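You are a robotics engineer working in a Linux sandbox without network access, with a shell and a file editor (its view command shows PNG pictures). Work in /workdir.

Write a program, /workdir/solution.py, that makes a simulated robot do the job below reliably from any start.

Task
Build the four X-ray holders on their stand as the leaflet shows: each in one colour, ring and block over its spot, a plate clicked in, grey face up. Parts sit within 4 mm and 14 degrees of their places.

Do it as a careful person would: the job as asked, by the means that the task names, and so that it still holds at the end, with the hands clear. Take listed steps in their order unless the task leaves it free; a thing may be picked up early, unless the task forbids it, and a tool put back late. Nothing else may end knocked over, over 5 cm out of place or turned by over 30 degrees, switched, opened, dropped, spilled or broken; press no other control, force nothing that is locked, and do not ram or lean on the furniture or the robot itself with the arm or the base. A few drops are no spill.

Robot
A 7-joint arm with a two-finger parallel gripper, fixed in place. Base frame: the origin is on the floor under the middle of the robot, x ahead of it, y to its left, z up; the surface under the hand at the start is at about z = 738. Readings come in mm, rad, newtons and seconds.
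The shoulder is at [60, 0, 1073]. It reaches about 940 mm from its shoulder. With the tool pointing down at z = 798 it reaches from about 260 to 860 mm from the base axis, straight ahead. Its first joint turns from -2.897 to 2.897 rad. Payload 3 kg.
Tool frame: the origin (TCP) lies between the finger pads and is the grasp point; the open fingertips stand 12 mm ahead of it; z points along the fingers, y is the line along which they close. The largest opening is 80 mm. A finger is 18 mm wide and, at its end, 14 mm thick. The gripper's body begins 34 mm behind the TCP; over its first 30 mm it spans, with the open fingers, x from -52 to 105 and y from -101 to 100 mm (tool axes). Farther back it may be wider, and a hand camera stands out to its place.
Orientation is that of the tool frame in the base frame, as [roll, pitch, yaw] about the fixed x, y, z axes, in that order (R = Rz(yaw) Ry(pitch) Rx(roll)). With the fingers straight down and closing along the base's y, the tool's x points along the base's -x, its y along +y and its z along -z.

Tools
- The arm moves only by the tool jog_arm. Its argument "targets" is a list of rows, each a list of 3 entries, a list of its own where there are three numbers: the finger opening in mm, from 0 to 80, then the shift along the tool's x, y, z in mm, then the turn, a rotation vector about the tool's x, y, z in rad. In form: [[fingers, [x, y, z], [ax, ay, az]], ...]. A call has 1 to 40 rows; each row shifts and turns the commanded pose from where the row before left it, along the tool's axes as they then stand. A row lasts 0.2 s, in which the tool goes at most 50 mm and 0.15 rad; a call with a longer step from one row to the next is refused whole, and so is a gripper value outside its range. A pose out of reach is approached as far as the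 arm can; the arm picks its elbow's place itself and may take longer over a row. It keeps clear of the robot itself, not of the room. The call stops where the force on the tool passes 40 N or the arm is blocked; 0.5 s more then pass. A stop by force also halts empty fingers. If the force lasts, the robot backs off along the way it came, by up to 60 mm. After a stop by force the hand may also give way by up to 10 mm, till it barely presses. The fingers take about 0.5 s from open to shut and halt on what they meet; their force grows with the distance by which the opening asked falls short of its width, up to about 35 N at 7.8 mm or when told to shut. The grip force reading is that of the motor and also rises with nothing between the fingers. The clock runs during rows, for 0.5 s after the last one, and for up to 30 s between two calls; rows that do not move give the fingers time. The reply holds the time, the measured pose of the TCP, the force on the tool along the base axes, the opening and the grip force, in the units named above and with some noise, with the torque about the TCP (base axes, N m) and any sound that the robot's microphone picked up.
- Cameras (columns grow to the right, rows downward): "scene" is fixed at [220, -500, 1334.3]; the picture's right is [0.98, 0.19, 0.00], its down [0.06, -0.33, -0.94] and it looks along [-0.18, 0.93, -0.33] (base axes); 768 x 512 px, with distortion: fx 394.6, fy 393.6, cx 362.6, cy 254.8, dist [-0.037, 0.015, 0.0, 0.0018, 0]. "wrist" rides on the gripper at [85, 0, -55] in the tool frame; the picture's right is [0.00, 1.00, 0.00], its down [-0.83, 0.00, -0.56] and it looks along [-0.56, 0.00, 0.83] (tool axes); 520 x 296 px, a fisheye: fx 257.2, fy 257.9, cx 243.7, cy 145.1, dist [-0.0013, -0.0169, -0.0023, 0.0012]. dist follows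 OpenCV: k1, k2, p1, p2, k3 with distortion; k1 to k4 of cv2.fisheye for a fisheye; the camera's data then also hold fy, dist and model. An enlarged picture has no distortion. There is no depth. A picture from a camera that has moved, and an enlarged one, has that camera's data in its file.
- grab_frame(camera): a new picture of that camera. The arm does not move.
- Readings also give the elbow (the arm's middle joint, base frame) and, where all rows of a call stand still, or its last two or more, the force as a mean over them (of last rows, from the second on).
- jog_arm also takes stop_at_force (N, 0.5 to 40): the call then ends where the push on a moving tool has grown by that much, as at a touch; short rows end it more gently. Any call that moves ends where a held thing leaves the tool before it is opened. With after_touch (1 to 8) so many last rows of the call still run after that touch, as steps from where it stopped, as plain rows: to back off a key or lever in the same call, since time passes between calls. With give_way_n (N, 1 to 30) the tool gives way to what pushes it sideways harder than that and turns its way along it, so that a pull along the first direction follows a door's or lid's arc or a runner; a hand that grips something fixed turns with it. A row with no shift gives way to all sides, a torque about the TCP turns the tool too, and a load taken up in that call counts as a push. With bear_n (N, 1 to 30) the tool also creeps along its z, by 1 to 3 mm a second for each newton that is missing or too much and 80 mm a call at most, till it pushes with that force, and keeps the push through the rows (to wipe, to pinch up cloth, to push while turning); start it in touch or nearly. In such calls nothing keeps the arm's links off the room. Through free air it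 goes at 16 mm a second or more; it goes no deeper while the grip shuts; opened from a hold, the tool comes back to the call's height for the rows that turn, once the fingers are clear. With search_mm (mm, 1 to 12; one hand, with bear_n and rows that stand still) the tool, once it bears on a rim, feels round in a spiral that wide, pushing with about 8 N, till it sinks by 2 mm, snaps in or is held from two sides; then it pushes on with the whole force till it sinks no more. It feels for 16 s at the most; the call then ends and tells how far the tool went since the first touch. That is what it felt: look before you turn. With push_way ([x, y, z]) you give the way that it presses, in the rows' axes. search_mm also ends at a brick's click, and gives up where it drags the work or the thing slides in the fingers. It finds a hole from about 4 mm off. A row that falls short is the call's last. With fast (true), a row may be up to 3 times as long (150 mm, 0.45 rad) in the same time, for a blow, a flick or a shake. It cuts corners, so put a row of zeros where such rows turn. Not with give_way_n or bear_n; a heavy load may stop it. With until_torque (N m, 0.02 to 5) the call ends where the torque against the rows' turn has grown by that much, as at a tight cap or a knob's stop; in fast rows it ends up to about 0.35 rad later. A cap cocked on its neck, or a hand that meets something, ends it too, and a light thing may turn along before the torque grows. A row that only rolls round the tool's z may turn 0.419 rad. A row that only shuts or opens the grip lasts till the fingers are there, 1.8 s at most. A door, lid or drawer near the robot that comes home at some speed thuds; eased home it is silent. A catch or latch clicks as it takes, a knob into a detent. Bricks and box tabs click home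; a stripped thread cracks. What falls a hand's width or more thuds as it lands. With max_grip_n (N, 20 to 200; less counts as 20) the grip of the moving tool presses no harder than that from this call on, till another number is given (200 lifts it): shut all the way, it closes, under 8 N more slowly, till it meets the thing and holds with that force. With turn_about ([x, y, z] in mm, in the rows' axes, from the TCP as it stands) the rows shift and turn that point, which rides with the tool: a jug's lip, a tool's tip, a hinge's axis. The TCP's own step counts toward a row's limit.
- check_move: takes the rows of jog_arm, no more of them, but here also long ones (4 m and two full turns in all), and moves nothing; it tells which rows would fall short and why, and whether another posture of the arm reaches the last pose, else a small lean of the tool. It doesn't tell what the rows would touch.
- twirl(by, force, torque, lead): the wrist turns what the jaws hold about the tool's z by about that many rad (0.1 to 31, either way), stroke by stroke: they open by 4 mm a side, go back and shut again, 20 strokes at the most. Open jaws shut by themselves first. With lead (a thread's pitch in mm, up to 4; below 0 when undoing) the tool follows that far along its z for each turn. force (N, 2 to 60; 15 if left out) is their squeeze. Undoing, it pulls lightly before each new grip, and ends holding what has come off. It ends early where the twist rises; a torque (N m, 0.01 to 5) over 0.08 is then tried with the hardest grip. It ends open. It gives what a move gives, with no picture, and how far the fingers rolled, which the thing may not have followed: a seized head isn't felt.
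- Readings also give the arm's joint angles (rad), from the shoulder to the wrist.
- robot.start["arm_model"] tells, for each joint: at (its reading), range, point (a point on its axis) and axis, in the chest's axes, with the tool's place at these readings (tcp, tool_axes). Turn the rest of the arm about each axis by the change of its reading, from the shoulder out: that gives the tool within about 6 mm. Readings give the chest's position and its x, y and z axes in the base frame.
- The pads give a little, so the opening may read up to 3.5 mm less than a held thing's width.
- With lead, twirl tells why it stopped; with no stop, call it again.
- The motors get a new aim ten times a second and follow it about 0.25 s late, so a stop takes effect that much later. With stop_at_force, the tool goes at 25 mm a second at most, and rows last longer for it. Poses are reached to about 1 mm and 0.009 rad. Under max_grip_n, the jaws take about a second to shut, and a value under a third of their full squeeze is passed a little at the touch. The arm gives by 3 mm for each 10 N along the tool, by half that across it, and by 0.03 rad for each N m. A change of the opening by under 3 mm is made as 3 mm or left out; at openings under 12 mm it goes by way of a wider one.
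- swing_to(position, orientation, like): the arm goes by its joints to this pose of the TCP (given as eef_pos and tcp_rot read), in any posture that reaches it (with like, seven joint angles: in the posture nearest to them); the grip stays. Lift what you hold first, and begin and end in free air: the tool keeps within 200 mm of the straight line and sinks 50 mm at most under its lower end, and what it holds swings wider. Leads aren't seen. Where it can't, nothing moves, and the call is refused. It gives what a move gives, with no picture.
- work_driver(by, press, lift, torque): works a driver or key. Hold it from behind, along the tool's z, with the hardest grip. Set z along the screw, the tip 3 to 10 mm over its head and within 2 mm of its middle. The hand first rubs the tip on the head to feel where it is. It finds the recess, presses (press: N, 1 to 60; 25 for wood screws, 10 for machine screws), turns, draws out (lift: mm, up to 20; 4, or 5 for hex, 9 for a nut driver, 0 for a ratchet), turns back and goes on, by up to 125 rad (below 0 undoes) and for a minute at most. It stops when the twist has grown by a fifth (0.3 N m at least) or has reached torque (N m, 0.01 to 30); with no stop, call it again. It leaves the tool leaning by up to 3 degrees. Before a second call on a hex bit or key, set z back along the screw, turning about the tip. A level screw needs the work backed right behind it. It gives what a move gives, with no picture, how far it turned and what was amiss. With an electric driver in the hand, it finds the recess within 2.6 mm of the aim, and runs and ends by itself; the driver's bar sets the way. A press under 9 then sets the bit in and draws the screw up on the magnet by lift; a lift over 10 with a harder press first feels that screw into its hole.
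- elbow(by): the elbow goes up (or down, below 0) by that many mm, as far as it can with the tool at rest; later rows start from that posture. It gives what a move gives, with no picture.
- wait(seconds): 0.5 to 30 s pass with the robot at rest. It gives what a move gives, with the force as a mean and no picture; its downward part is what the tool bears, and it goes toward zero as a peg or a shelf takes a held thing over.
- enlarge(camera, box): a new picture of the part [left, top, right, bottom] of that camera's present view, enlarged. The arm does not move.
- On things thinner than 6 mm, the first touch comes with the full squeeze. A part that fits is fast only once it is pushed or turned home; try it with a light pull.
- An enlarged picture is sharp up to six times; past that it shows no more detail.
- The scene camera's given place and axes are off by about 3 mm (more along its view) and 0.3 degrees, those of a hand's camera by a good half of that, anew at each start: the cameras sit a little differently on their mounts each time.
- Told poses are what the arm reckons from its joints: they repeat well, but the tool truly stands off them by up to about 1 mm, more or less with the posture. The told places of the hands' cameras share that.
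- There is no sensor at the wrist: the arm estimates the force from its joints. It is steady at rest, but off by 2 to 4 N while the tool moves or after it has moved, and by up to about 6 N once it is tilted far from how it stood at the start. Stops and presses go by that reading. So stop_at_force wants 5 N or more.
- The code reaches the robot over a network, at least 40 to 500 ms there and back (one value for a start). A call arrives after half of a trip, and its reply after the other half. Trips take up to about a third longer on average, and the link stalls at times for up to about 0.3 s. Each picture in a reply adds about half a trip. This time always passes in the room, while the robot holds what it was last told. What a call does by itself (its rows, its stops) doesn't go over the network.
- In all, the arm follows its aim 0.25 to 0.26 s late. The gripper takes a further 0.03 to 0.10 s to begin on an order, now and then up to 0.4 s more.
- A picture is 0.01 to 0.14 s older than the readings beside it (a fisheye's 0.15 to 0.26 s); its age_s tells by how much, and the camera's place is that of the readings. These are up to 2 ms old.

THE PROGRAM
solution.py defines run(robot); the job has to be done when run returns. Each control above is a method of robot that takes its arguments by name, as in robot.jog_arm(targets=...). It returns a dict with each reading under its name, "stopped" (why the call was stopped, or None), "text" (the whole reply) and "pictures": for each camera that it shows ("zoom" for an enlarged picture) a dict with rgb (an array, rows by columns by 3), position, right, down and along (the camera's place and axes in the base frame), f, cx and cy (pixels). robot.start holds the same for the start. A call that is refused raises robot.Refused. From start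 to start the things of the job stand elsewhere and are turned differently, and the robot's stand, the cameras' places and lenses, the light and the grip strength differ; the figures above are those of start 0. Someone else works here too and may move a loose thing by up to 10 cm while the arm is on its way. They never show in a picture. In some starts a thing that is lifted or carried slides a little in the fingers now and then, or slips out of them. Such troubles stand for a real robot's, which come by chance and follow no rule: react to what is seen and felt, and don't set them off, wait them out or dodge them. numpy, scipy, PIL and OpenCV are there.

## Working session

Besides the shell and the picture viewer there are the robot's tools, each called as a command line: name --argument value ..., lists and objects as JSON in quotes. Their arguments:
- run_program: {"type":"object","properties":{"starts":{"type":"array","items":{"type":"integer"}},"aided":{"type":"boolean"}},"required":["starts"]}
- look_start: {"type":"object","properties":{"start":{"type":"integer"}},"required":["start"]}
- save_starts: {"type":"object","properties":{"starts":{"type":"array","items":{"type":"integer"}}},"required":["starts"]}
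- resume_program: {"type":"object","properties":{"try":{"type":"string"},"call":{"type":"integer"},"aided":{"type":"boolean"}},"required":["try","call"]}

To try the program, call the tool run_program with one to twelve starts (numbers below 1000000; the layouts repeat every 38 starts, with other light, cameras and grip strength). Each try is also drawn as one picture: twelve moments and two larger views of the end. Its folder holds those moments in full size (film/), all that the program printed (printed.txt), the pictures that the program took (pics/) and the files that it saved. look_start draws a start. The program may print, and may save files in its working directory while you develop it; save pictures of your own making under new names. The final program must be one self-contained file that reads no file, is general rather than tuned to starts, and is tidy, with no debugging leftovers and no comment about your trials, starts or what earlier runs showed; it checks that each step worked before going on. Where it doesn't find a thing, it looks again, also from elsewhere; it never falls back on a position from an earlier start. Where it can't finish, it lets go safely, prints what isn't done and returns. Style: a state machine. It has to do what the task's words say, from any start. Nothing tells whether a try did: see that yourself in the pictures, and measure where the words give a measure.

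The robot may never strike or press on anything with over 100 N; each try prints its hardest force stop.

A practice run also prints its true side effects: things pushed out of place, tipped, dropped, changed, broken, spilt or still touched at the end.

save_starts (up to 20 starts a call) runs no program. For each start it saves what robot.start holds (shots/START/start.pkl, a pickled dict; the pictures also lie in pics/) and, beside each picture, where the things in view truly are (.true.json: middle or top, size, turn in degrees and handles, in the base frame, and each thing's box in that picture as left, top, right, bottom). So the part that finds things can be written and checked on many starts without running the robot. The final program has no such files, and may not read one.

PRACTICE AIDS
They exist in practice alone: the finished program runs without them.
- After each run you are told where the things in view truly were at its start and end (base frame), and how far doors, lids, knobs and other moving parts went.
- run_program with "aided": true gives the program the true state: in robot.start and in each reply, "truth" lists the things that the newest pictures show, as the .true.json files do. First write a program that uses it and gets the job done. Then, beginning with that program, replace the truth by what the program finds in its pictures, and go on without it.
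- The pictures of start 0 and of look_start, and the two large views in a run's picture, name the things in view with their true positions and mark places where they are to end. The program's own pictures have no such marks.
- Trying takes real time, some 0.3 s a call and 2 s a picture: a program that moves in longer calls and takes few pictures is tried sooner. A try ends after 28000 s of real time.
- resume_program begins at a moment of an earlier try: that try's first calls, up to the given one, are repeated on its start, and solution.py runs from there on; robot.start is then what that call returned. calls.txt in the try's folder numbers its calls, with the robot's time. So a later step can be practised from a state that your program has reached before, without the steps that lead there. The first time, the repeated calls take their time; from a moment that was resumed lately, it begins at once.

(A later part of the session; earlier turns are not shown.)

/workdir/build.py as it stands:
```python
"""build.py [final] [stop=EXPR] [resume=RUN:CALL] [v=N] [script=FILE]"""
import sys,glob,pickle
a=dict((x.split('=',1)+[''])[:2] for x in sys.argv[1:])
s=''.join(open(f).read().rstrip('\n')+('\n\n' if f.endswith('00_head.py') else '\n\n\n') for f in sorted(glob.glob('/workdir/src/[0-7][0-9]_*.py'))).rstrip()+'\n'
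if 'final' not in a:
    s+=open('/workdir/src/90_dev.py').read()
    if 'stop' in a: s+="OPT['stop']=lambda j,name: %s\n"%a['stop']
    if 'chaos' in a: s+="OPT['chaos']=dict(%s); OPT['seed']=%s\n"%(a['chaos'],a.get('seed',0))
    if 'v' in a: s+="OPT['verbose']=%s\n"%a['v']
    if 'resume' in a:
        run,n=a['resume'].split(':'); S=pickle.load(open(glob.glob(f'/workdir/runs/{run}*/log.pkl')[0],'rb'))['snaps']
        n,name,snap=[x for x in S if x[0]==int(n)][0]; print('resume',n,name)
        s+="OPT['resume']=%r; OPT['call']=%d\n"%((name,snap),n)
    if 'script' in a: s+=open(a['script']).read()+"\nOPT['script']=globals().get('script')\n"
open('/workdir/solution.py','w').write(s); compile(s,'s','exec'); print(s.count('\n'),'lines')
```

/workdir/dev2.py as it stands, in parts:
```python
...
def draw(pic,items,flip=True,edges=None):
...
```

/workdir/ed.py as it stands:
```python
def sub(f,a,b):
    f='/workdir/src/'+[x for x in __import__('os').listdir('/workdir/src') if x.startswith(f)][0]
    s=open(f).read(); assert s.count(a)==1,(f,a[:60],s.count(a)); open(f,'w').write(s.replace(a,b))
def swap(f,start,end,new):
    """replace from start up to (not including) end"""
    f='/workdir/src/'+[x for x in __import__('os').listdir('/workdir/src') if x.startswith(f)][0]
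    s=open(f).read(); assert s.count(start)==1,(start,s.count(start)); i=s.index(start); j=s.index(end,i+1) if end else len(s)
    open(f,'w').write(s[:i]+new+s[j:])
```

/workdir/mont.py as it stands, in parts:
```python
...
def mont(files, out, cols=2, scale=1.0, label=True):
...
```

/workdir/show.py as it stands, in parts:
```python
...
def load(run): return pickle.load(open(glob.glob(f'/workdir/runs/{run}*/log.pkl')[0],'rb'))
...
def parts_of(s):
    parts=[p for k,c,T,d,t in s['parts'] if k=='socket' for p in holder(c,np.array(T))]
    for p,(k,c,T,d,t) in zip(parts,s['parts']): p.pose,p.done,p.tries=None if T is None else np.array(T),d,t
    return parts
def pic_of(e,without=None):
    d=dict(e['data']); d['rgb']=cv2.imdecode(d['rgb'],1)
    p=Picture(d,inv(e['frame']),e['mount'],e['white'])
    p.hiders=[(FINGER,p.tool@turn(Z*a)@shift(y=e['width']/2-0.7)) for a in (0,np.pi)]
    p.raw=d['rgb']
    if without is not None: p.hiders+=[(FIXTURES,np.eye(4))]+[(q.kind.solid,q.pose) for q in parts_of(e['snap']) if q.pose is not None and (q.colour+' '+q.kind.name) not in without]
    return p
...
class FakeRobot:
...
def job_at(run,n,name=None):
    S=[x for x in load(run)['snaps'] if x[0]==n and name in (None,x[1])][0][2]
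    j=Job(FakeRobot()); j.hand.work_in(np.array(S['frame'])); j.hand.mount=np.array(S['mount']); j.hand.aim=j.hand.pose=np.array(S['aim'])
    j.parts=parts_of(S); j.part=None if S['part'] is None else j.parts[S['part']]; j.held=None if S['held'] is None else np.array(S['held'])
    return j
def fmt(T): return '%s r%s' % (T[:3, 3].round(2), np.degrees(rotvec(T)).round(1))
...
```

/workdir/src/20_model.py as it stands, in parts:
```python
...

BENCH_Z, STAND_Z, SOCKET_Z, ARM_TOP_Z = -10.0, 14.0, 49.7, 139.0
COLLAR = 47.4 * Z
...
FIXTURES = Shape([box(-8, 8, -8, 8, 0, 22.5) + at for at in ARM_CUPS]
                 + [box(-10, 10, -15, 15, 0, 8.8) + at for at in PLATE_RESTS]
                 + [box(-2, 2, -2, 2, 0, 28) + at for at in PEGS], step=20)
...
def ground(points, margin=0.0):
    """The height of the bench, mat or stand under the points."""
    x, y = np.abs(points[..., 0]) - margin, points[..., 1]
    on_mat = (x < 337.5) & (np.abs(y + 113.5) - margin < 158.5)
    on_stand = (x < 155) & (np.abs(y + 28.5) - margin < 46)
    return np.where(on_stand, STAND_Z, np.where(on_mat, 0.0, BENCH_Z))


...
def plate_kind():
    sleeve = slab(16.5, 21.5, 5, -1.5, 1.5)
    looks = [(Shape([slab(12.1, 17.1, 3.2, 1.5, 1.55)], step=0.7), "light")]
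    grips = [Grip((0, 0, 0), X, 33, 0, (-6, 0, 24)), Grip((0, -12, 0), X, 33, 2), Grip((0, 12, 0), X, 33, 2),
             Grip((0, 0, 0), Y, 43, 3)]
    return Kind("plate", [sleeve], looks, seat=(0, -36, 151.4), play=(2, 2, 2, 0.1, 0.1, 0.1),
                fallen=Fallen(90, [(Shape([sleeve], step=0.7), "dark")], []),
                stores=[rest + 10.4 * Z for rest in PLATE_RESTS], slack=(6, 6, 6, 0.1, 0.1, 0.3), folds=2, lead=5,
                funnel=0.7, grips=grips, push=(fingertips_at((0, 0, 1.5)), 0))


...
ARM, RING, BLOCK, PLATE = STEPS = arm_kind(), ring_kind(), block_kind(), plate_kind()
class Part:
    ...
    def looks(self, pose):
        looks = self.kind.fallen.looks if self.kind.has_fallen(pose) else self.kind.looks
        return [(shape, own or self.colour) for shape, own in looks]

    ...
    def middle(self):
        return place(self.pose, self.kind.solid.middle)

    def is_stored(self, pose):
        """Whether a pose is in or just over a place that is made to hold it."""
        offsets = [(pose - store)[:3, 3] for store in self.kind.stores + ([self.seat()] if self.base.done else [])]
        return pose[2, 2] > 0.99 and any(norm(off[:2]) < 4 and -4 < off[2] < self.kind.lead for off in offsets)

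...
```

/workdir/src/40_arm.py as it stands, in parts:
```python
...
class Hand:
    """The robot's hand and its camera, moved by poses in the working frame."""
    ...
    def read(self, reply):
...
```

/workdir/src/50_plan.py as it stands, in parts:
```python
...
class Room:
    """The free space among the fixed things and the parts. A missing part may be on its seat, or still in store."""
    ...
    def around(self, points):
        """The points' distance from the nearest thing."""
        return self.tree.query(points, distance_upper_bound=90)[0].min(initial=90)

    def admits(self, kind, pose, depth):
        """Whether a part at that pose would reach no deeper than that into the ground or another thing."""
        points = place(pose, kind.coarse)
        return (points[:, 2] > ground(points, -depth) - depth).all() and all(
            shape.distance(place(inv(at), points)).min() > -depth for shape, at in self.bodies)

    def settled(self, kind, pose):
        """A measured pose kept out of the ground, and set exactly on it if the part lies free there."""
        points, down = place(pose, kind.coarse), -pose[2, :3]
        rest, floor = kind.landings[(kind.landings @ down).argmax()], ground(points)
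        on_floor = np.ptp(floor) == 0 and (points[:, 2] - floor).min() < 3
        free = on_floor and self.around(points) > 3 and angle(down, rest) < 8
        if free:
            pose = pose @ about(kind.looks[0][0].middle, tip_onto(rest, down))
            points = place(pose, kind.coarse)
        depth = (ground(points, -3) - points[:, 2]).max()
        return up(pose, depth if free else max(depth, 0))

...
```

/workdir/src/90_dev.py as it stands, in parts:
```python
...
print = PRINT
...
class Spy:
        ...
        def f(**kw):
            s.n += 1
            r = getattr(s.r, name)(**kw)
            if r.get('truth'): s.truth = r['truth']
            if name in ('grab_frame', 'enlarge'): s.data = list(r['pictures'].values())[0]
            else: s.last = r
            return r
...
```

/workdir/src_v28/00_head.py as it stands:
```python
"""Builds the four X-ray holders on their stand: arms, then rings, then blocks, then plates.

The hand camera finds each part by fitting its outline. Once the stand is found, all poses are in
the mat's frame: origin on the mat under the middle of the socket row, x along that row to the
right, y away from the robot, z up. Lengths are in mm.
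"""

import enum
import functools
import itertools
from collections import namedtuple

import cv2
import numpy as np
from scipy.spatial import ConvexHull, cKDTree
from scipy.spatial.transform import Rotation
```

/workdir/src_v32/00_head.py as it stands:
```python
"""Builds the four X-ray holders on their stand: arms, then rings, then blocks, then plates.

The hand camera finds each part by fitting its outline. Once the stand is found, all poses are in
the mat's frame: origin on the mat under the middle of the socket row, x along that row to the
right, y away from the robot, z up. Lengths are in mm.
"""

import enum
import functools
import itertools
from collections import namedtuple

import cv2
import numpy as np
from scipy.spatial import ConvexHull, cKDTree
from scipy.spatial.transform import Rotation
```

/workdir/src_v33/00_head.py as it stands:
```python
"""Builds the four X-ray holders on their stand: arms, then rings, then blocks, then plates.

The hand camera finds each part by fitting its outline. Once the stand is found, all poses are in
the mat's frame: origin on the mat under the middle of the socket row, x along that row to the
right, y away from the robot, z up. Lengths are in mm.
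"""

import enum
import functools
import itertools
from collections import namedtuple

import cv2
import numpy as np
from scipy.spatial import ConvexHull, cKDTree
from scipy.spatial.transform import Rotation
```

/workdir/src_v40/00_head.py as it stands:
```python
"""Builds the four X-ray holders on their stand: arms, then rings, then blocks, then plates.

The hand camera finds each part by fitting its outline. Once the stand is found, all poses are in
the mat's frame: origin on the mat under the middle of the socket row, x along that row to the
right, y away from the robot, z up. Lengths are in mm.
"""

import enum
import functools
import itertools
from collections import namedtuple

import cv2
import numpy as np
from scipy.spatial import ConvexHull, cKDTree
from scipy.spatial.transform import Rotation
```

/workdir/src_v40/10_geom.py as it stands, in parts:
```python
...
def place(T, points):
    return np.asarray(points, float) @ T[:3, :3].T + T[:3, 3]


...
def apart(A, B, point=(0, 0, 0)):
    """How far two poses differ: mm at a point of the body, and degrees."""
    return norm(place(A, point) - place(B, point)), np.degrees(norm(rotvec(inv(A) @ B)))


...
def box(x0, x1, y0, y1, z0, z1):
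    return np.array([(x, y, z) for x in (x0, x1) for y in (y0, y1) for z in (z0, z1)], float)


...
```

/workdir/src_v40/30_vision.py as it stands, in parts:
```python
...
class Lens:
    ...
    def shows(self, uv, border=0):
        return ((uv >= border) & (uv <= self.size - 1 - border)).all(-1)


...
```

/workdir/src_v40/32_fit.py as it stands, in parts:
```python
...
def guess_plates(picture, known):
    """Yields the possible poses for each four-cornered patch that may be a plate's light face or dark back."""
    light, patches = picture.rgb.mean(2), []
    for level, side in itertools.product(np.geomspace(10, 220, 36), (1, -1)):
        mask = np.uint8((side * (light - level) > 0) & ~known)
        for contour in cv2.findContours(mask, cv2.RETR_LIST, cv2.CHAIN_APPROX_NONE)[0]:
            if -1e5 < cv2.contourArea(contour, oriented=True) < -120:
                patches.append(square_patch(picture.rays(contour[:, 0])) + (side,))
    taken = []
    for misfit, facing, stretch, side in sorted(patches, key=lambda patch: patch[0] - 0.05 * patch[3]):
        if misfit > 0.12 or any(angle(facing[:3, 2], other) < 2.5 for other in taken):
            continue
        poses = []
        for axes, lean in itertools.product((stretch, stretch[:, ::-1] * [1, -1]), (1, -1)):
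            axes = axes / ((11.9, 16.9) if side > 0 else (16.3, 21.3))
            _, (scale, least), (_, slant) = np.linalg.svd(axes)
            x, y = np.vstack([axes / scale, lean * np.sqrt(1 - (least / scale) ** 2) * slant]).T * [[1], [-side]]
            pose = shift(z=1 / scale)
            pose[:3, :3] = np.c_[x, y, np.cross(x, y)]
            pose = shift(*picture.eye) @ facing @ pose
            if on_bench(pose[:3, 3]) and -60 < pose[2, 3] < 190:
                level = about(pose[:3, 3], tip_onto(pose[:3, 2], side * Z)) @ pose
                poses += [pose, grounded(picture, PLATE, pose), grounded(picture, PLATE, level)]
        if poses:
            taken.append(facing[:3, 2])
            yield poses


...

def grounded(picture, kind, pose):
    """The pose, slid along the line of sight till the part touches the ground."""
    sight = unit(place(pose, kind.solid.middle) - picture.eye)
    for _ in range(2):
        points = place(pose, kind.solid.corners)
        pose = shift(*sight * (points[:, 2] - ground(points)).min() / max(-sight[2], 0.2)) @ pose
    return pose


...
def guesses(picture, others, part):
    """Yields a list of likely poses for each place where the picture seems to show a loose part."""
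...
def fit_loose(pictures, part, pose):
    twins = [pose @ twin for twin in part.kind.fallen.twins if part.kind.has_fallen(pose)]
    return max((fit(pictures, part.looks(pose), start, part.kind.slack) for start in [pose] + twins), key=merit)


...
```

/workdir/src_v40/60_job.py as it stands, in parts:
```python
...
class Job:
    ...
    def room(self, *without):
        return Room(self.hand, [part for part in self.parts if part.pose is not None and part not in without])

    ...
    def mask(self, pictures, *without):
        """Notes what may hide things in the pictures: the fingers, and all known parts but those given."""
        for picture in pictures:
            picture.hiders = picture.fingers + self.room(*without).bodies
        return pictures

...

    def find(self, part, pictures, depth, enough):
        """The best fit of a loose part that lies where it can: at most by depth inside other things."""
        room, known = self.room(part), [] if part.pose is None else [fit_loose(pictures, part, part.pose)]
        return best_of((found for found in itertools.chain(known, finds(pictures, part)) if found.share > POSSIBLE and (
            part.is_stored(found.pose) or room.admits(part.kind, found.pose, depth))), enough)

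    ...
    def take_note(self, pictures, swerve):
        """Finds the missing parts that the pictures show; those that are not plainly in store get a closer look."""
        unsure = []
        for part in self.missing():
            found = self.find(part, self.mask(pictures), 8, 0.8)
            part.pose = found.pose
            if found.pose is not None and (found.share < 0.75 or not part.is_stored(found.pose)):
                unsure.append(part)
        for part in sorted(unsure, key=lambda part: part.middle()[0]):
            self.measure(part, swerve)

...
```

View /workdir/tmp/a.png

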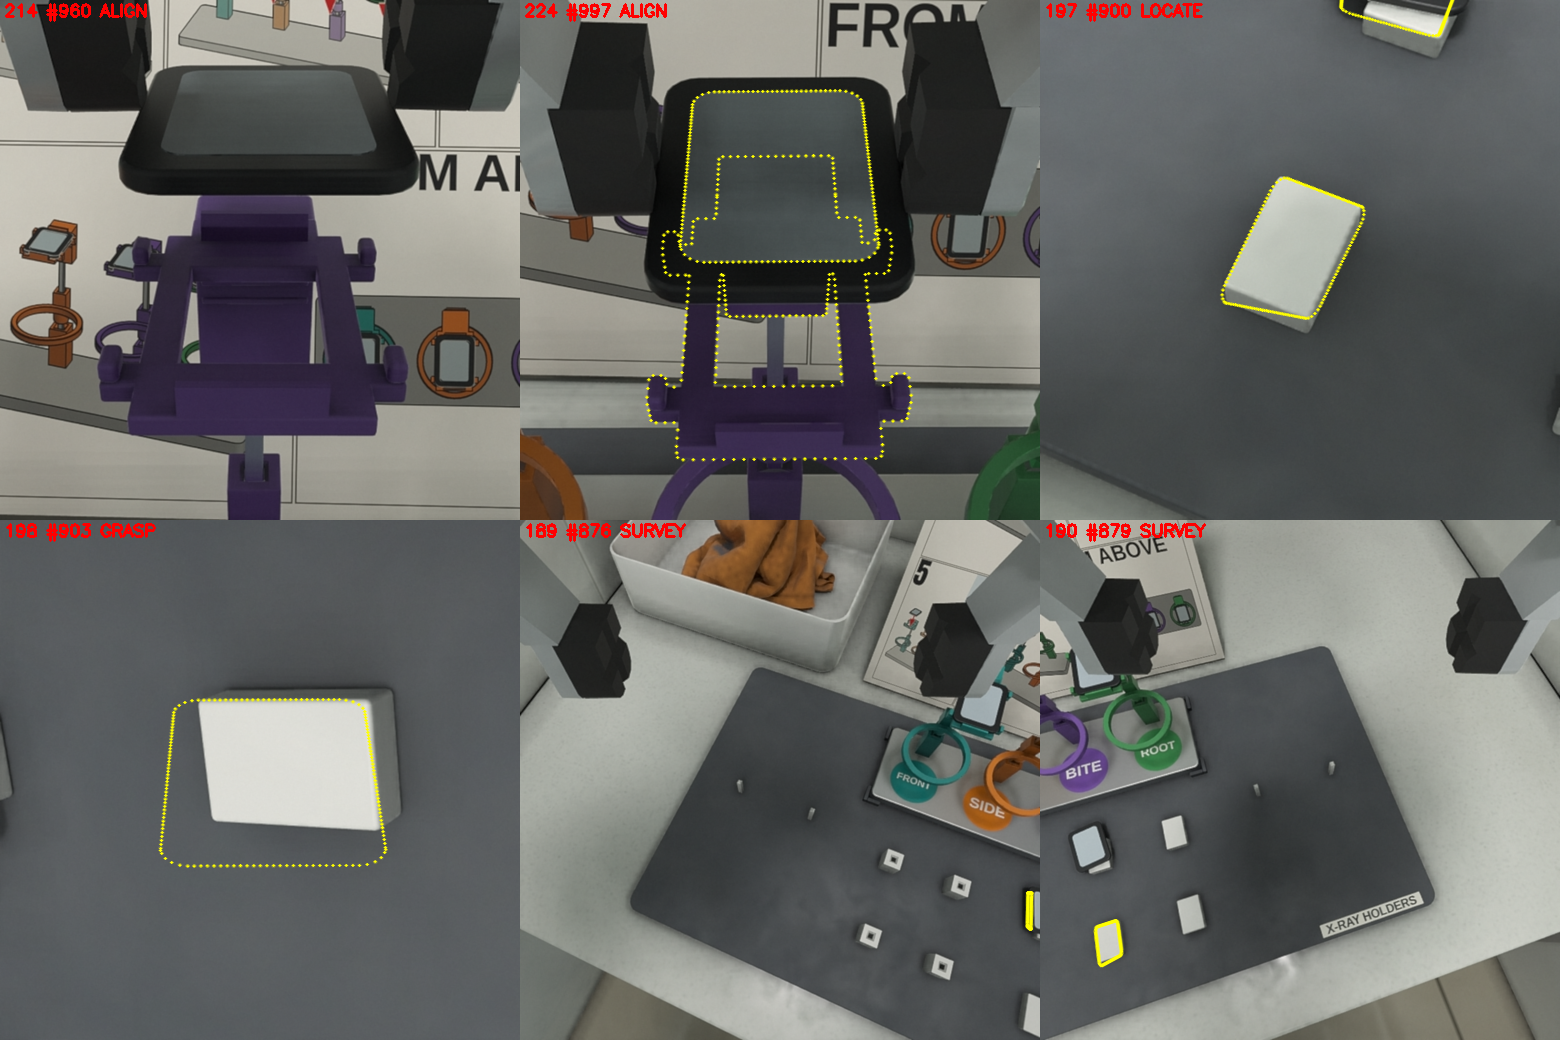

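```bash
cd /workdir && cat > tmp/e.py <<'E'
from ed import *
sub('20','(-6, 0, 24)','(-6, 0, 18)')
sub('50','''    def settled(self, kind, pose):
''','''    def bears(self, kind, pose, error):
        """Whether a part can rest at a pose that is measured with that error: on something, but not in it."""
        points = place(pose, kind.coarse)
        gap = min(self.around(points), (points[:, 2] - ground(points, error)).min())
        return gap < 2 * error and self.admits(kind, pose, error)

    def settled(self, kind, pose):
''')
sub('60','''    def find(self, part, pictures, depth, enough):
        """The best fit of a loose part that lies where it can: at most by depth inside other things."""
''','''    def find(self, part, pictures, error, enough):
        """The best fit of a loose part that lies where it can, to within that error."""
''')
sub('60','room.admits(part.kind, found.pose, depth)','room.bears(part.kind, found.pose, error)')
E
./py tmp/e.py; cat evfind.py | head -50; cat evsurvey.py | head -50; cat drops.py | head -40
```

```text
"""evfind.py RUN [kinds] : re-finds parts in the last picture pair of each LOCATE/SEARCH from scratch; compares with the truth"""
from show import *
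import re
np.set_printoptions(precision=1,suppress=True,linewidth=200)
run=sys.argv[1]; kinds=sys.argv[2].split(',') if len(sys.argv)>2 else list(KINDS)
L=load(run)['log']; txt=open(glob.glob(f'runs/{run}*/detail.txt')[0]).read()
for m in re.finditer(r"^(LOCATE|SEARCH) the (\w+) holder's (\w+) calls (\d+)-(\d+).*\n((?:    .*\n)*)",txt,re.M):
    st,c,k,a,b,body=m.groups(); idx=[i for i,e in enumerate(L) if int(a)<e['n']<=int(b)][-2:]
    tr=[(np.array(x.split(),float),t) for x,t in re.findall(r'TRUTH \[(.*?)\] tilt (\d+)',body)]
    if k not in kinds or len(idx)<2 or not tr: continue
    e=L[idx[1]]; j=Job(FakeRobot()); j.parts=parts_of(e['snap']); part=[p for p in j.parts if p.colour==c and p.kind.name==k][0]
    if part.pose is not None and part.is_stored(part.pose) and tr[0][1]=='0' and 'all' not in sys.argv: continue
    part.pose=None; pics=[pic_of(L[i]) for i in idx[::-1]]
    for p in pics: p.fingers=p.hiders
    t0=time.time(); f=j.find(part,j.mask(pics,part),3,0.9)
    mine=None if f.pose is None else place(f.pose,part.kind.solid.middle); t=min(tr,key=lambda t:0 if mine is None else norm(t[0]-mine))
    print(idx,c,k,'truth',t[0],t[1],'share %.2f n%s'%(f.share,f.length),'' if mine is None else 'err %s tilt %.0f'%(mine-t[0],angle(f.pose[:3,2],Z)),'%.1fs'%(time.time()-t0))
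from show import *
import sys
np.set_printoptions(precision=1,suppress=True,linewidth=200)
for run in sys.argv[1:]:
    D=load(run); L=[e for e in D['log'] if e['state']=='SURVEY'][:3]
    j=job_at(run,[s for s in D['snaps'] if s[1]=='SURVEY'][0][0],'SURVEY')
    ref={}
    for n,name,s in D['snaps']:
        if name=='PLAN': k,c,T,d,t=s['parts'][s['part']]; ref.setdefault((k,c),np.array(T))
    pics=[pic_of(e) for e in L]
    for p in pics: p.fingers=p.hiders
    t0=time.time(); out=[]
    for part in (p for k in STEPS for p in j.parts if p.kind is k):
        f=j.find(part,j.mask(pics),8,0.8); part.pose=f.pose; R=ref.get((part.kind.name,part.colour))
        if part.kind in (RING,BLOCK) or f.share<.75 or not part.is_stored(f.pose): out.append('%s %s %.2f %s'%(part.colour[0],part.kind.name,f.share,'-' if R is None or f.pose is None else '%.1f'%norm(place(R,part.kind.coarse)-place(f.pose,part.kind.coarse),axis=1).max()))
    print(run,'%.0fs'%(time.time()-t0),' | '.join(out))
def script(j):
    """Drops parts from the hand and lets the state machine get them back into a mounting grip."""
    rng=np.random.default_rng(SEED); hand=j.hand
    def drive(part,state):
        trail=[]
        while state is not State.CARRY:
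            if state is State.CHOOSE:
                part.tries+=1; state=State.LOCATE
                if part.tries>8: return False,trail
            if state is State.PLAN: trail.append('(%.0f,%.0f,%.0f) d%s'%(*part.middle(),(-part.pose[2,:3]).round(1)))
            try: state=getattr(j,state.name.lower())()
            except Setback as s: trail.append('%s!%s'%(state.name,s)); state=State.RECOVER
        return True,trail
    for kind,colour,count,lean in TRIALS:
        part=j.part=[p for p in j.parts if p.kind.name==kind and p.colour==colour][0]
        if not part.base.done:
            socket=[p for p in j.parts if p.kind is STATION and p.colour==colour][0]; part.base=socket
        part.tries=0; ok,trail=drive(part,State.CHOOSE); print(part,'start',ok,trail)
        for k in range(count):
            if not ok: break
            n=hand.robot.n; shown=j.measure_held()
            if shown is None or sum(apart(np.eye(4),j.pick.grasp.tool@j.held))>5: print('   in hand',shown is not None,fmt(j.pick.grasp.tool@j.held))
            for _ in range(200):
                p=np.r_[AT(part,rng),rng.uniform(110,170)+(100 if kind=='arm' else 0)]
                T=shift(*p)@turn(Z*rng.uniform(0,6.3))@turn(X*rad(rng.uniform(*lean)))@turn(Z*rng.uniform(0,6.3))@POINTING_DOWN
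                if hand.reaches(T)[1][0] and j.room(part).open_above(T,80,15): break
            try: j.room(part).travel(T,0,place(j.held,part.kind.coarse)); hand.grip(hand.width+14); hand.grip(0)
            except Setback: pass
            part.tries=0; ok,trail=drive(part,State.RECOVER); print('  #%d'%n,ok,trail)
        if ok: j.pick=j.pick._replace(grasp=j.pick.grasp._replace(final=False)); j.lay_down(); j.measure(part,0)
```

```bash
cd /workdir && export OMP_NUM_THREADS=1 OPENBLAS_NUM_THREADS=1 && cat > tmp/f5.py <<'E'
from show import *
import os,re
np.set_printoptions(precision=1,suppress=True,linewidth=200)
N=0
for d in sorted(glob.glob('runs/02[3-9]*')+glob.glob('runs/03*')+glob.glob('runs/04*')):
    if not os.path.exists(d+'/log.pkl'): continue
    run=d.split('/')[1]; D=load(run); hand=Hand(FakeRobot()); L=D['log']
    for n,name,s in D['snaps']:
        if name!='PLAN': continue
        parts=parts_of(s); part=parts[s['part']]; room=Room(hand,[p for p in parts if p.pose is not None and p is not part])
        e=[e for e in L if e['n']<=n]
        if not e: continue
        fits=[f for f in e[-1]['fits'] if f[0]==part.kind.name and f[3]>.6]
        if not fits: continue
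        raw=min(fits,key=lambda f:sum(apart(f[2],part.pose))-1e-3*f[4])[2]
        pts=place(raw,part.kind.coarse); gap=min(room.around(pts),(pts[:,2]-ground(pts,3)).min()); N+=1
        if gap>2.5 and not part.is_stored(raw): print(run,n,part,part.middle(),'%.1f'%gap)
print(N)
E
./py tmp/f5.py & ./py evsurvey.py 041_start22 041_start59 041_start51 028_start14 028_start16 028_start17 028_start18 028_start19 032_start78 032_start79 032_start86 032_start87; wait
```

```text
024_start4 174 the green holder's arm [16.7 -8.8 31.8] 4.1
024_start4 294 the green holder's arm [18.2 -8.1 32.1] 4.3
024_start4 373 the green holder's arm [18.4 -7.3 31.4] 4.0
024_start4 393 the green holder's arm [ 3.3 17.  20. ] 2.8
024_start4 407 the green holder's arm [19.2 -7.7 31.8] 2.7
024_start4 435 the green holder's arm [18.7 -7.6 31. ] 4.7
024_start4 447 the green holder's arm [18.8 -7.9 31.7] 4.1
024_start4 461 the green holder's arm [18.4 -7.6 31.3] 4.1
041_start59 900 the purple holder's plate [  47.6 -231.2   44.4] 12.2
041_start59 911 the purple holder's plate [  47.4 -231.1   44.4] 12.1
869
041_start22 21s t ring 0.86 1.4 | o ring 0.72 2.1 | p ring 0.90 1.5 | g ring 0.89 0.9 | t block 0.90 1.0 | o block 0.90 7.0 | p block 0.94 1.2 | g block 0.90 5.2
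041_start59 19s t ring 0.84 3.4 | o ring 0.69 1.5 | p ring 0.83 3.6 | g ring 0.91 1.1 | t block 0.82 2.0 | o block 0.91 2.7 | p block 0.89 1.4 | g block 0.93 0.9
041_start51 22s t ring 0.90 0.7 | o ring 0.76 1.2 | p ring 0.91 1.3 | g ring 0.90 1.1 | t block 0.66 46.2 | o block 0.90 0.4 | p block 0.93 1.6 | g block 0.86 4.4
028_start14 22s t ring 0.81 10.9 | o ring 0.69 0.8 | p ring 0.99 1.6 | g ring 0.92 1.1 | t block 0.92 1.0 | o block 0.92 0.4 | p block 0.89 2.0 | g block 0.97 0.8
028_start16 26s t ring 0.83 1.7 | o ring 0.67 6.0 | p ring 0.72 5.4 | g ring 0.91 1.2 | t block 0.96 0.6 | o block 0.90 3.2 | p block 0.93 1.9 | g block 0.92 2.2
028_start17 22s t ring 0.88 1.7 | o ring 0.79 12.6 | p ring 0.72 10.1 | g ring 0.90 1.5 | t block 0.73 6.6 | o block 0.84 2.2 | p block 0.82 1.5 | g block 0.94 2.6
028_start18 24s t ring 0.86 0.8 | o ring 0.67 1.5 | p ring 0.72 6.7 | g ring 0.84 1.3 | t block 0.90 1.0 | o block 0.96 0.3 | p block 0.90 1.7 | g block 0.86 1.8
028_start19 22s t ring 0.82 0.5 | o ring 0.64 1.1 | p ring 0.69 1.4 | g ring 0.83 1.4 | t block 0.94 0.7 | o block 0.98 0.4 | p block 0.91 0.9 | g block 0.00 -
032_start78 25s t ring 0.82 1.0 | o ring 0.68 0.6 | p ring 0.79 1.1 | g ring 0.90 0.8 | t block 0.66 0.8 | o block 0.93 1.7 | p block 0.85 0.6 | g block 0.92 1.6
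032_start79 20s t ring 0.84 0.7 | o ring 0.72 0.8 | p ring 0.92 5.1 | g ring 0.93 0.5 | t block 0.91 1.0 | o block 0.92 0.8 | p block 0.86 1.1 | g block 0.89 0.8
032_start86 34s t ring 0.85 0.9 | o ring 0.65 0.9 | p ring 0.00 - | g ring 0.79 0.9 | t block 0.79 2.3 | o block 0.95 0.7 | p block 0.79 1.7 | g block 0.81 1.2
032_start87 20s t ring 0.84 0.7 | o ring 0.71 1.6 | p ring 0.91 4.4 | g ring 0.91 0.8 | t block 0.92 1.0 | o block 0.96 0.6 | p block 0.97 2.0 | g block 0.85 0.9
```

```bash
cd /workdir && grep -n -A3 "^SEARCH" runs/028_start19/detail.txt runs/032_start86/detail.txt | cut -c1-200 | head -20; grep -n "fit green block" runs/028_start19/detail.txt | head -5; grep -n "fit purple ring" runs/032_start86/detail.txt | head -5
cat > tmp/f6.py <<'E'
from show import *
np.set_printoptions(precision=1,suppress=True,linewidth=200)
L=load('041_start59')['log']
for idx in ([189,190,191],[204,205,206],[216,217,218]):
    j=job_at('041_start59',873,'SURVEY'); pics=[pic_of(L[i]) for i in idx]
    for p in pics: p.fingers=p.hiders
    t=time.time(); f=j.find(j.part,j.mask(pics),8,0.8); print(f.share,f.length,None if f.pose is None else fmt(f.pose),time.time()-t)
E
./py tmp/f6.py
```

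```text
runs/028_start19/detail.txt:37:SEARCH  calls 68-86 t140 cpu 1.7
runs/028_start19/detail.txt-38-    fit green block pics [25] x5 share 0.71 n230 [-281.03 -124.8    13.56] r[-1.8 -1.4 -0.3]
runs/028_start19/detail.txt-39-    fit green block pics [25, 26] x1 share 0.84 n469 [-284.35 -118.02    5.49] r[ 0.6 -1.  -0.1]
runs/028_start19/detail.txt-40-    fit green block pics [28, 27] x1 share 0.97 n494 [-285.19 -117.94    5.43] r[1.1 0.1 0.1]
--
runs/032_start86/detail.txt:40:SEARCH  calls 80-104 t160 cpu 6.4
runs/032_start86/detail.txt-41-    fit purple ring pics [31] x13 share 0.63 n199 [290.34 -92.06   1.03] r[  0.3   3.2 104. ]
runs/032_start86/detail.txt-42-    fit purple ring pics [31, 32] x14 share 0.66 n402 [ 302.21 -105.57    2.65] r[  5.5   8.2 133.7]
runs/032_start86/detail.txt-43-    fit purple ring pics [32] x11 share 0.67 n196 [291.89 -92.03   0.68] r[  0.6   1.4 104.9]
27:    fit green block pics [6] x8 share 0.98 n249 [-286.85 -116.09    2.06] r[ 1.7  1.  -0.3]
28:    fit green block pics [6, 7, 8] x6 share 0.44 n321 [-271.33 -117.86   33.4 ] r[   1.4 -133.8  -20.2]
38:    fit green block pics [25] x5 share 0.71 n230 [-281.03 -124.8    13.56] r[-1.8 -1.4 -0.3]
39:    fit green block pics [25, 26] x1 share 0.84 n469 [-284.35 -118.02    5.49] r[ 0.6 -1.  -0.1]
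40:    fit green block pics [28, 27] x1 share 0.97 n494 [-285.19 -117.94    5.43] r[1.1 0.1 0.1]
15:    fit purple ring pics [10] x24 share 0.48 n182 [-205.24 -247.     14.04] r[-116.    14.8  -50. ]
16:    fit purple ring pics [11] x10 share 0.72 n206 [291.59 -91.83   0.3 ] r[  0.4   1.5 104.2]
17:    fit purple ring pics [10, 11, 12] x6 share 0.59 n237 [294.51 -85.69 -10.73] r[  1.7  -1.5 102.6]
18:    fit purple ring pics [12] x22 share 0.48 n179 [-179.37 -257.5    26.79] r[  54.7    7.9 -130.7]
41:    fit purple ring pics [31] x13 share 0.63 n199 [290.34 -92.06   1.03] r[  0.3   3.2 104. ]
1.0 353 [  34.  -121.8    9.2] r[0.8 1.2 8.8] 2.7133822441101074
1.0 101 [ 230.1 -263.7   14.9] r[  36.    97.  -126.6] 5.191641092300415
0.9025974025974026 308 [ 160.5 -194.9    3.2] r[  3.3  -9.8 -16.9] 0.8279857635498047
```

```bash
cd /workdir && cat > tmp/f6.py <<'E'
from show import *
np.set_printoptions(precision=1,suppress=True,linewidth=200)
L=load('041_start59')['log']
for idx in ([204,205,206],):
  for enough in (0.8,1):
    j=job_at('041_start59',873,'SURVEY'); pics=[pic_of(L[i]) for i in idx]
    for p in pics: p.fingers=p.hiders
    t=time.time(); f=j.find(j.part,j.mask(pics),8,enough); print(f.share,f.length,None if f.pose is None else fmt(f.pose),time.time()-t)
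    if enough<1: mont([draw(p,[(j.part.looks(f.pose)[0][0],f.pose)]) for p in pics],'tmp/a.png',3,1)
E
./py tmp/f6.py
```

```text
1.0 101 [ 230.1 -263.7   14.9] r[  36.    97.  -126.6] 4.974965810775757
1.0 101 [ 230.1 -263.7   14.9] r[  36.    97.  -126.6] 5.7897303104400635
```

View /workdir/tmp/a.png

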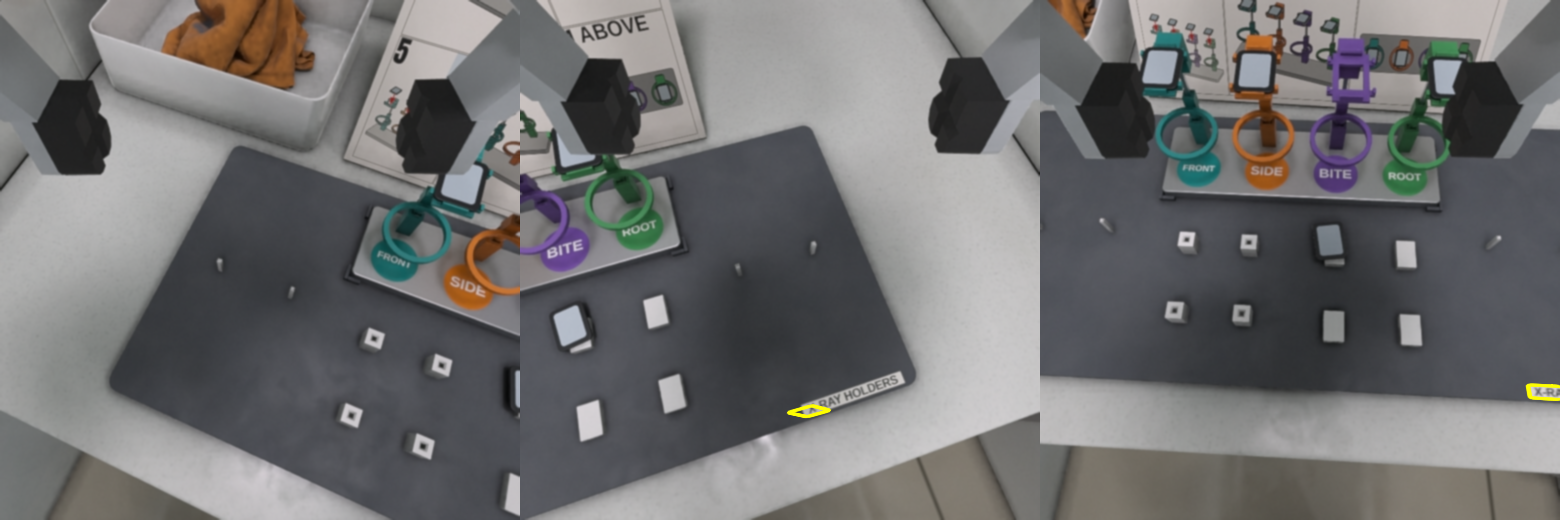

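```bash
cd /workdir && cat > tmp/f6.py <<'E'
from show import *
np.set_printoptions(precision=1,suppress=True,linewidth=200)
L=load('041_start59')['log']
j=job_at('041_start59',873,'SURVEY'); pics=[pic_of(L[i]) for i in (205,206)]
for p in pics: p.fingers=p.hiders
j.mask(pics)
for p in pics:
    print('pic')
    for poses in guesses(p,[],j.part):
        f=max((fit_loose([p],j.part,T) for T in poses),key=merit)
        print('  ',fmt(poses[2]),'best %.2f %d'%(f.share,f.length),fmt(f.pose))
E
./py tmp/f6.py
```

```text
pic
   [  37.8 -212.1    1.5] r[  0.   -0.  179.8] best 0.84 154 [  77.7 -222.8   94.1] r[76.8 62.  73.2]
   [  30.  -118.9    1.5] r[  0.    0.  110.8] best 1.00 138 [  39.1 -126.1   22.2] r[40.5 46.3  8.4]
   [ 114.  -212.1    1.5] r[ 0.  -0.  93.7] best 0.84 154 [ 137.5 -221.9   93.5] r[-36.4 -41.5  81.6]
   [ 114.  -131.2    1.5] r[ -0.   0. 100.] best 0.77 154 [ 134.6 -158.5   89.7] r[73.8 46.6 81.5]
   [109.6 156.5  -8.5] r[ -0.   -0.  -32.2] best 0.00 0 [128.6  76.5  67.9] r[ -9.2  88.  -25.6]
   [ 7.2 94.6 -8.5] r[  0.    0.  -23.2] best 0.64 61 [48.9 21.8 73.7] r[ 93.   23.4 -16.2]
   [ 91.8 205.2  -8.5] r[-133.4 -120.8   -0. ] best 0.98 50 [145.4  -4.  171.8] r[148.6  63.2  35. ]
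   [ 368.9 -364.6   -8.5] r[141.3 111.5  -0. ] best 0.65 163 [ 311.4 -327.4  124.5] r[154.  -11.1 -80.4]
pic
   [  40.7 -211.8    1.5] r[ -0.    0.  -96.7] best 0.82 154 [  36.1 -223.8   62.7] r[ 61.5 -40.3 -85.8]
   [ 117.  -211.7    1.5] r[  0.    0.  -95.4] best 0.86 154 [ 100.3 -225.    63.1] r[ 69.4 -51.8 -78. ]
   [ 117.  -130.7    1.5] r[  -0.    -0.  -100.9] best 0.78 154 [  93.7 -163.9   79. ] r[-23.1  46.5 -70.7]
   [  35.  -118.     1.5] r[-0.   0.   7.9] best 1.00 138 [  33.8 -125.9   19.5] r[ 48.4 -13.3   7.4]
   [ 237.4 -263.9    1.5] r[ -0.    0.  156.6] best 1.00 101 [ 230.1 -266.1   14.7] r[-33.8  87.6 133.2]
   [-224.    49.5    1.5] r[-0.   0.  80.4] best 0.00 0 [-217.3   39.7   12.5] r[70.  71.3 60.7]
   [-120.4 -204.9    1.5] r[-0.  0. 98.] best 0.78 67 [-139.7 -192.6  -56.2] r[60.3 48.6 86.4]
   [ -52.5 -126.7    1.5] r[ -0.   -0.  101.5] best 0.94 79 [ -60.5 -103.1  -55.1] r[-18.8 -50.5  73.3]
   [-120.5 -127.2    1.5] r[ -0.    0.  105.6] best 0.61 77 [-128.8 -117.1  -24. ] r[-11.  -47.9  76.1]
   [ 202.9 -350.7   -8.5] r[ 24.3 178.4  -0. ] best 0.96 97 [ 110.8 -321.1  188.9] r[ 16.9 125.6 -94.7]
```

```bash
cd /workdir && cat > tmp/e.py <<'E'
from ed import *
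sub('20','BENCH_Z, STAND_Z, SOCKET_Z, ARM_TOP_Z = -10.0, 14.0, 49.7, 139.0','BENCH_Z, REST_Z, STAND_Z, SOCKET_Z, ARM_TOP_Z = -10.0, 8.8, 14.0, 49.7, 139.0')
sub('20','box(-10, 10, -15, 15, 0, 8.8)','box(-10, 10, -15, 15, 0, REST_Z)')
sub('32','''                poses += [pose, grounded(picture, PLATE, pose), grounded(picture, PLATE, level)]
''','''                poses += [pose, grounded(picture, PLATE, pose)]
                poses += [grounded(picture, PLATE, level, height) for height in (0, REST_Z)]
''')
sub('32','''def grounded(picture, kind, pose):
    """The pose, slid along the line of sight till the part touches the ground."""
''','''def grounded(picture, kind, pose, height=0):
    """The pose, slid along the line of sight till the part is at that height over the ground."""
''')
sub('32','(points[:, 2] - ground(points)).min() / max','(points[:, 2] - ground(points) - height).min() / max')
sub('32','''            if -1e5 < cv2.contourArea(contour, oriented=True) < -120:
''','''            if -1e5 < cv2.contourArea(contour, oriented=True) < -120 and picture.lens.shows(contour, 1).all():
''')
sub('60','''            found = self.find(part, self.mask(pictures), 8, 0.8)
''','''            found = self.find(part, self.mask(pictures), 8, 1 if part.kind is PLATE and part.tries else 0.8)
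''')
E
./py tmp/e.py; cat > tmp/f6.py <<'E'
from show import *
import re,os
np.set_printoptions(precision=1,suppress=True,linewidth=200)
for d in sorted(glob.glob('runs/0[1-4]*')):
    if not os.path.exists(d+'/log.pkl'): continue
    run=d.split('/')[1]; txt=open(d+'/detail.txt').read() if os.path.exists(d+'/detail.txt') else ''
    ms=list(re.finditer(r"^(SURVEY|SEARCH) the (\w+) holder's plate calls (\d+)-(\d+).*\n((?:    .*\n)*)",txt,re.M))
    if not ms: continue
    L=load(run)['log']
    for m in ms[:12]:
        st,c,a,b,body=m.groups(); idx=[i for i,e in enumerate(L) if int(a)<e['n']<=int(b)][:3 if st=='SURVEY' else 2]
        try: j=job_at(run,int(a),st)
        except Exception as e: print(run,e); continue
        j.part.pose=None; pics=[pic_of(L[i]) for i in idx]
        for p in pics: p.fingers=p.hiders
        t=time.time(); f=j.find(j.part,j.mask(pics),8,1)
        tr=[(np.array(x.split(),float),t_) for x,t_ in re.findall(r'TRUTH \[(.*?)\] tilt (\d+)',body)]
        print(run,st,a,'%.2f'%f.share,f.length,None if f.pose is None else fmt(f.pose),'%.0fs'%(time.time()-t),[x for x in tr if x[0][2]<100][:4],flush=True)
E
export OMP_NUM_THREADS=1 OPENBLAS_NUM_THREADS=1; timeout 550 ./py tmp/f6.py
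```

```text
024_start4 SEARCH 907 0.92 416 [ 267.4 -146.2    0.9] r[  2.7 178.8  -1.8] 3s [(array([ 268.5, -147.4,    0.7]), '180')]
024_start4 SEARCH 980 0.74 416 [ 170.2 -231.1    2.7] r[ 32.3 176.8   2.2] 4s [(array([ 171.2, -230.7,    0.7]), '180')]
024_start5 SEARCH 1089 0.94 308 [  39.7 -212.7   10.7] r[-0.2  0.2 -0. ] 2s [(array([  41. , -212.8,    9.2]), '0')]
026_start10 SURVEY 826 0.63 122 [ 116.3 -212.5   23.2] r[64.7 51.5 80.2] 4s [(array([ -90. , -159.3,    1.4]), '180')]
026_start12 SURVEY 814 1.00 308 [ 115.  -212.6   11.1] r[ 0.4 -0.3 -0.1] 2s [(array([ 114.5, -211.8,    9.9]), '0')]
026_start12 SURVEY 948 1.00 308 [  40.5 -133.    10.7] r[ 0.8  1.  -0.2] 5s [(array([  40. , -132.2,    9.9]), '0')]
026_start12 SURVEY 975 1.00 308 [  39.8 -133.6   10.3] r[ 0.6  1.1 -0.2] 5s [(array([  39.8, -133.6,    9.9]), '0')]
029_start52 SURVEY 1211 1.00 28 [ 40.3 -42.9 142.4] r[-7.6  0.2 -0.3] 5s []
029_start52 SURVEY 1279 1.00 29 [ 41.1 -33.3 133.3] r[-8.3  1.9  2.2] 6s []
029_start54 SURVEY 685 1.00 308 [ 114.1 -123.2   10.9] r[ 0.6 -0.3 11.1] 3s [(array([ 113.1, -121.4,   11.9]), '0')]
029_start57 SURVEY 902 1.00 457 [   3.7 -183.8    1.2] r[-1.  -1.6 31.5] 4s [(array([   2.8, -183.8,    1.4]), '0')]
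029_start57 SURVEY 1017 0.63 121 [  45.2 -212.4   24. ] r[75.4 60.3 74. ] 4s []
029_start57 SURVEY 1056 1.00 252 [  39.1 -128.8   11. ] r[ 0.2  0.6 -3.6] 4s [(array([  39. , -128.7,   10.4]), '0')]
032_start91 SURVEY 563 1.00 308 [ 114.7 -213.9   10.6] r[ 0.1 -0.2 -0.1] 3s [(array([ 114.2, -213.9,   10.2]), '0')]
041_start59 SURVEY 873 1.00 353 [  34.  -121.8    9.2] r[0.8 1.2 8.8] 7s []
041_start59 SURVEY 922 1.00 308 [  34.4 -122.1    9.8] r[1.  1.2 8.7] 6s [(array([  33.5, -122.9,    8.7]), '0')]
041_start59 SURVEY 965 1.00 308 [ 160.6 -195.     1.4] r[  0.1  -0.3 -16.3] 6s [(array([ 160.2, -194.7,   -0.3]), '0')]
```

```bash
cd /workdir && awk 'length>120' src/[0-7]*.py; python3 build.py; cat st.sh
```

```text
1934 lines
#!/bin/bash
# compact state sequence of a run
python3 - "$1" <<'P'
import re,sys,glob
t=open(glob.glob(f'/workdir/runs/{sys.argv[1]}*/detail.txt')[0]).read(); last=None; out=''
for l in t.split('\n'):
    m=re.match(r"([A-Z_]+) (?:the (\w+) holder's (\w+))? ?calls (\d+)-(\d+)",l)
    if m:
        if m.group(2,3)!=last: out+='\n%s %s #%s:'%m.group(2,3,4); last=m.group(2,3)
        out+=' '+m.group(1)
    elif l.startswith('!!'): out+=' <<'+l[3:].strip().split(': ')[-1][:70]+'>>'
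out=out.replace(' LOCATE PLAN GRASP CARRY ALIGN INSERT VERIFY',' ok').replace(' LOCATE PLAN GRASP LAY_DOWN',' relay')
print(re.sub(r'(: ok)\n',r'\1; ',out))
P
```

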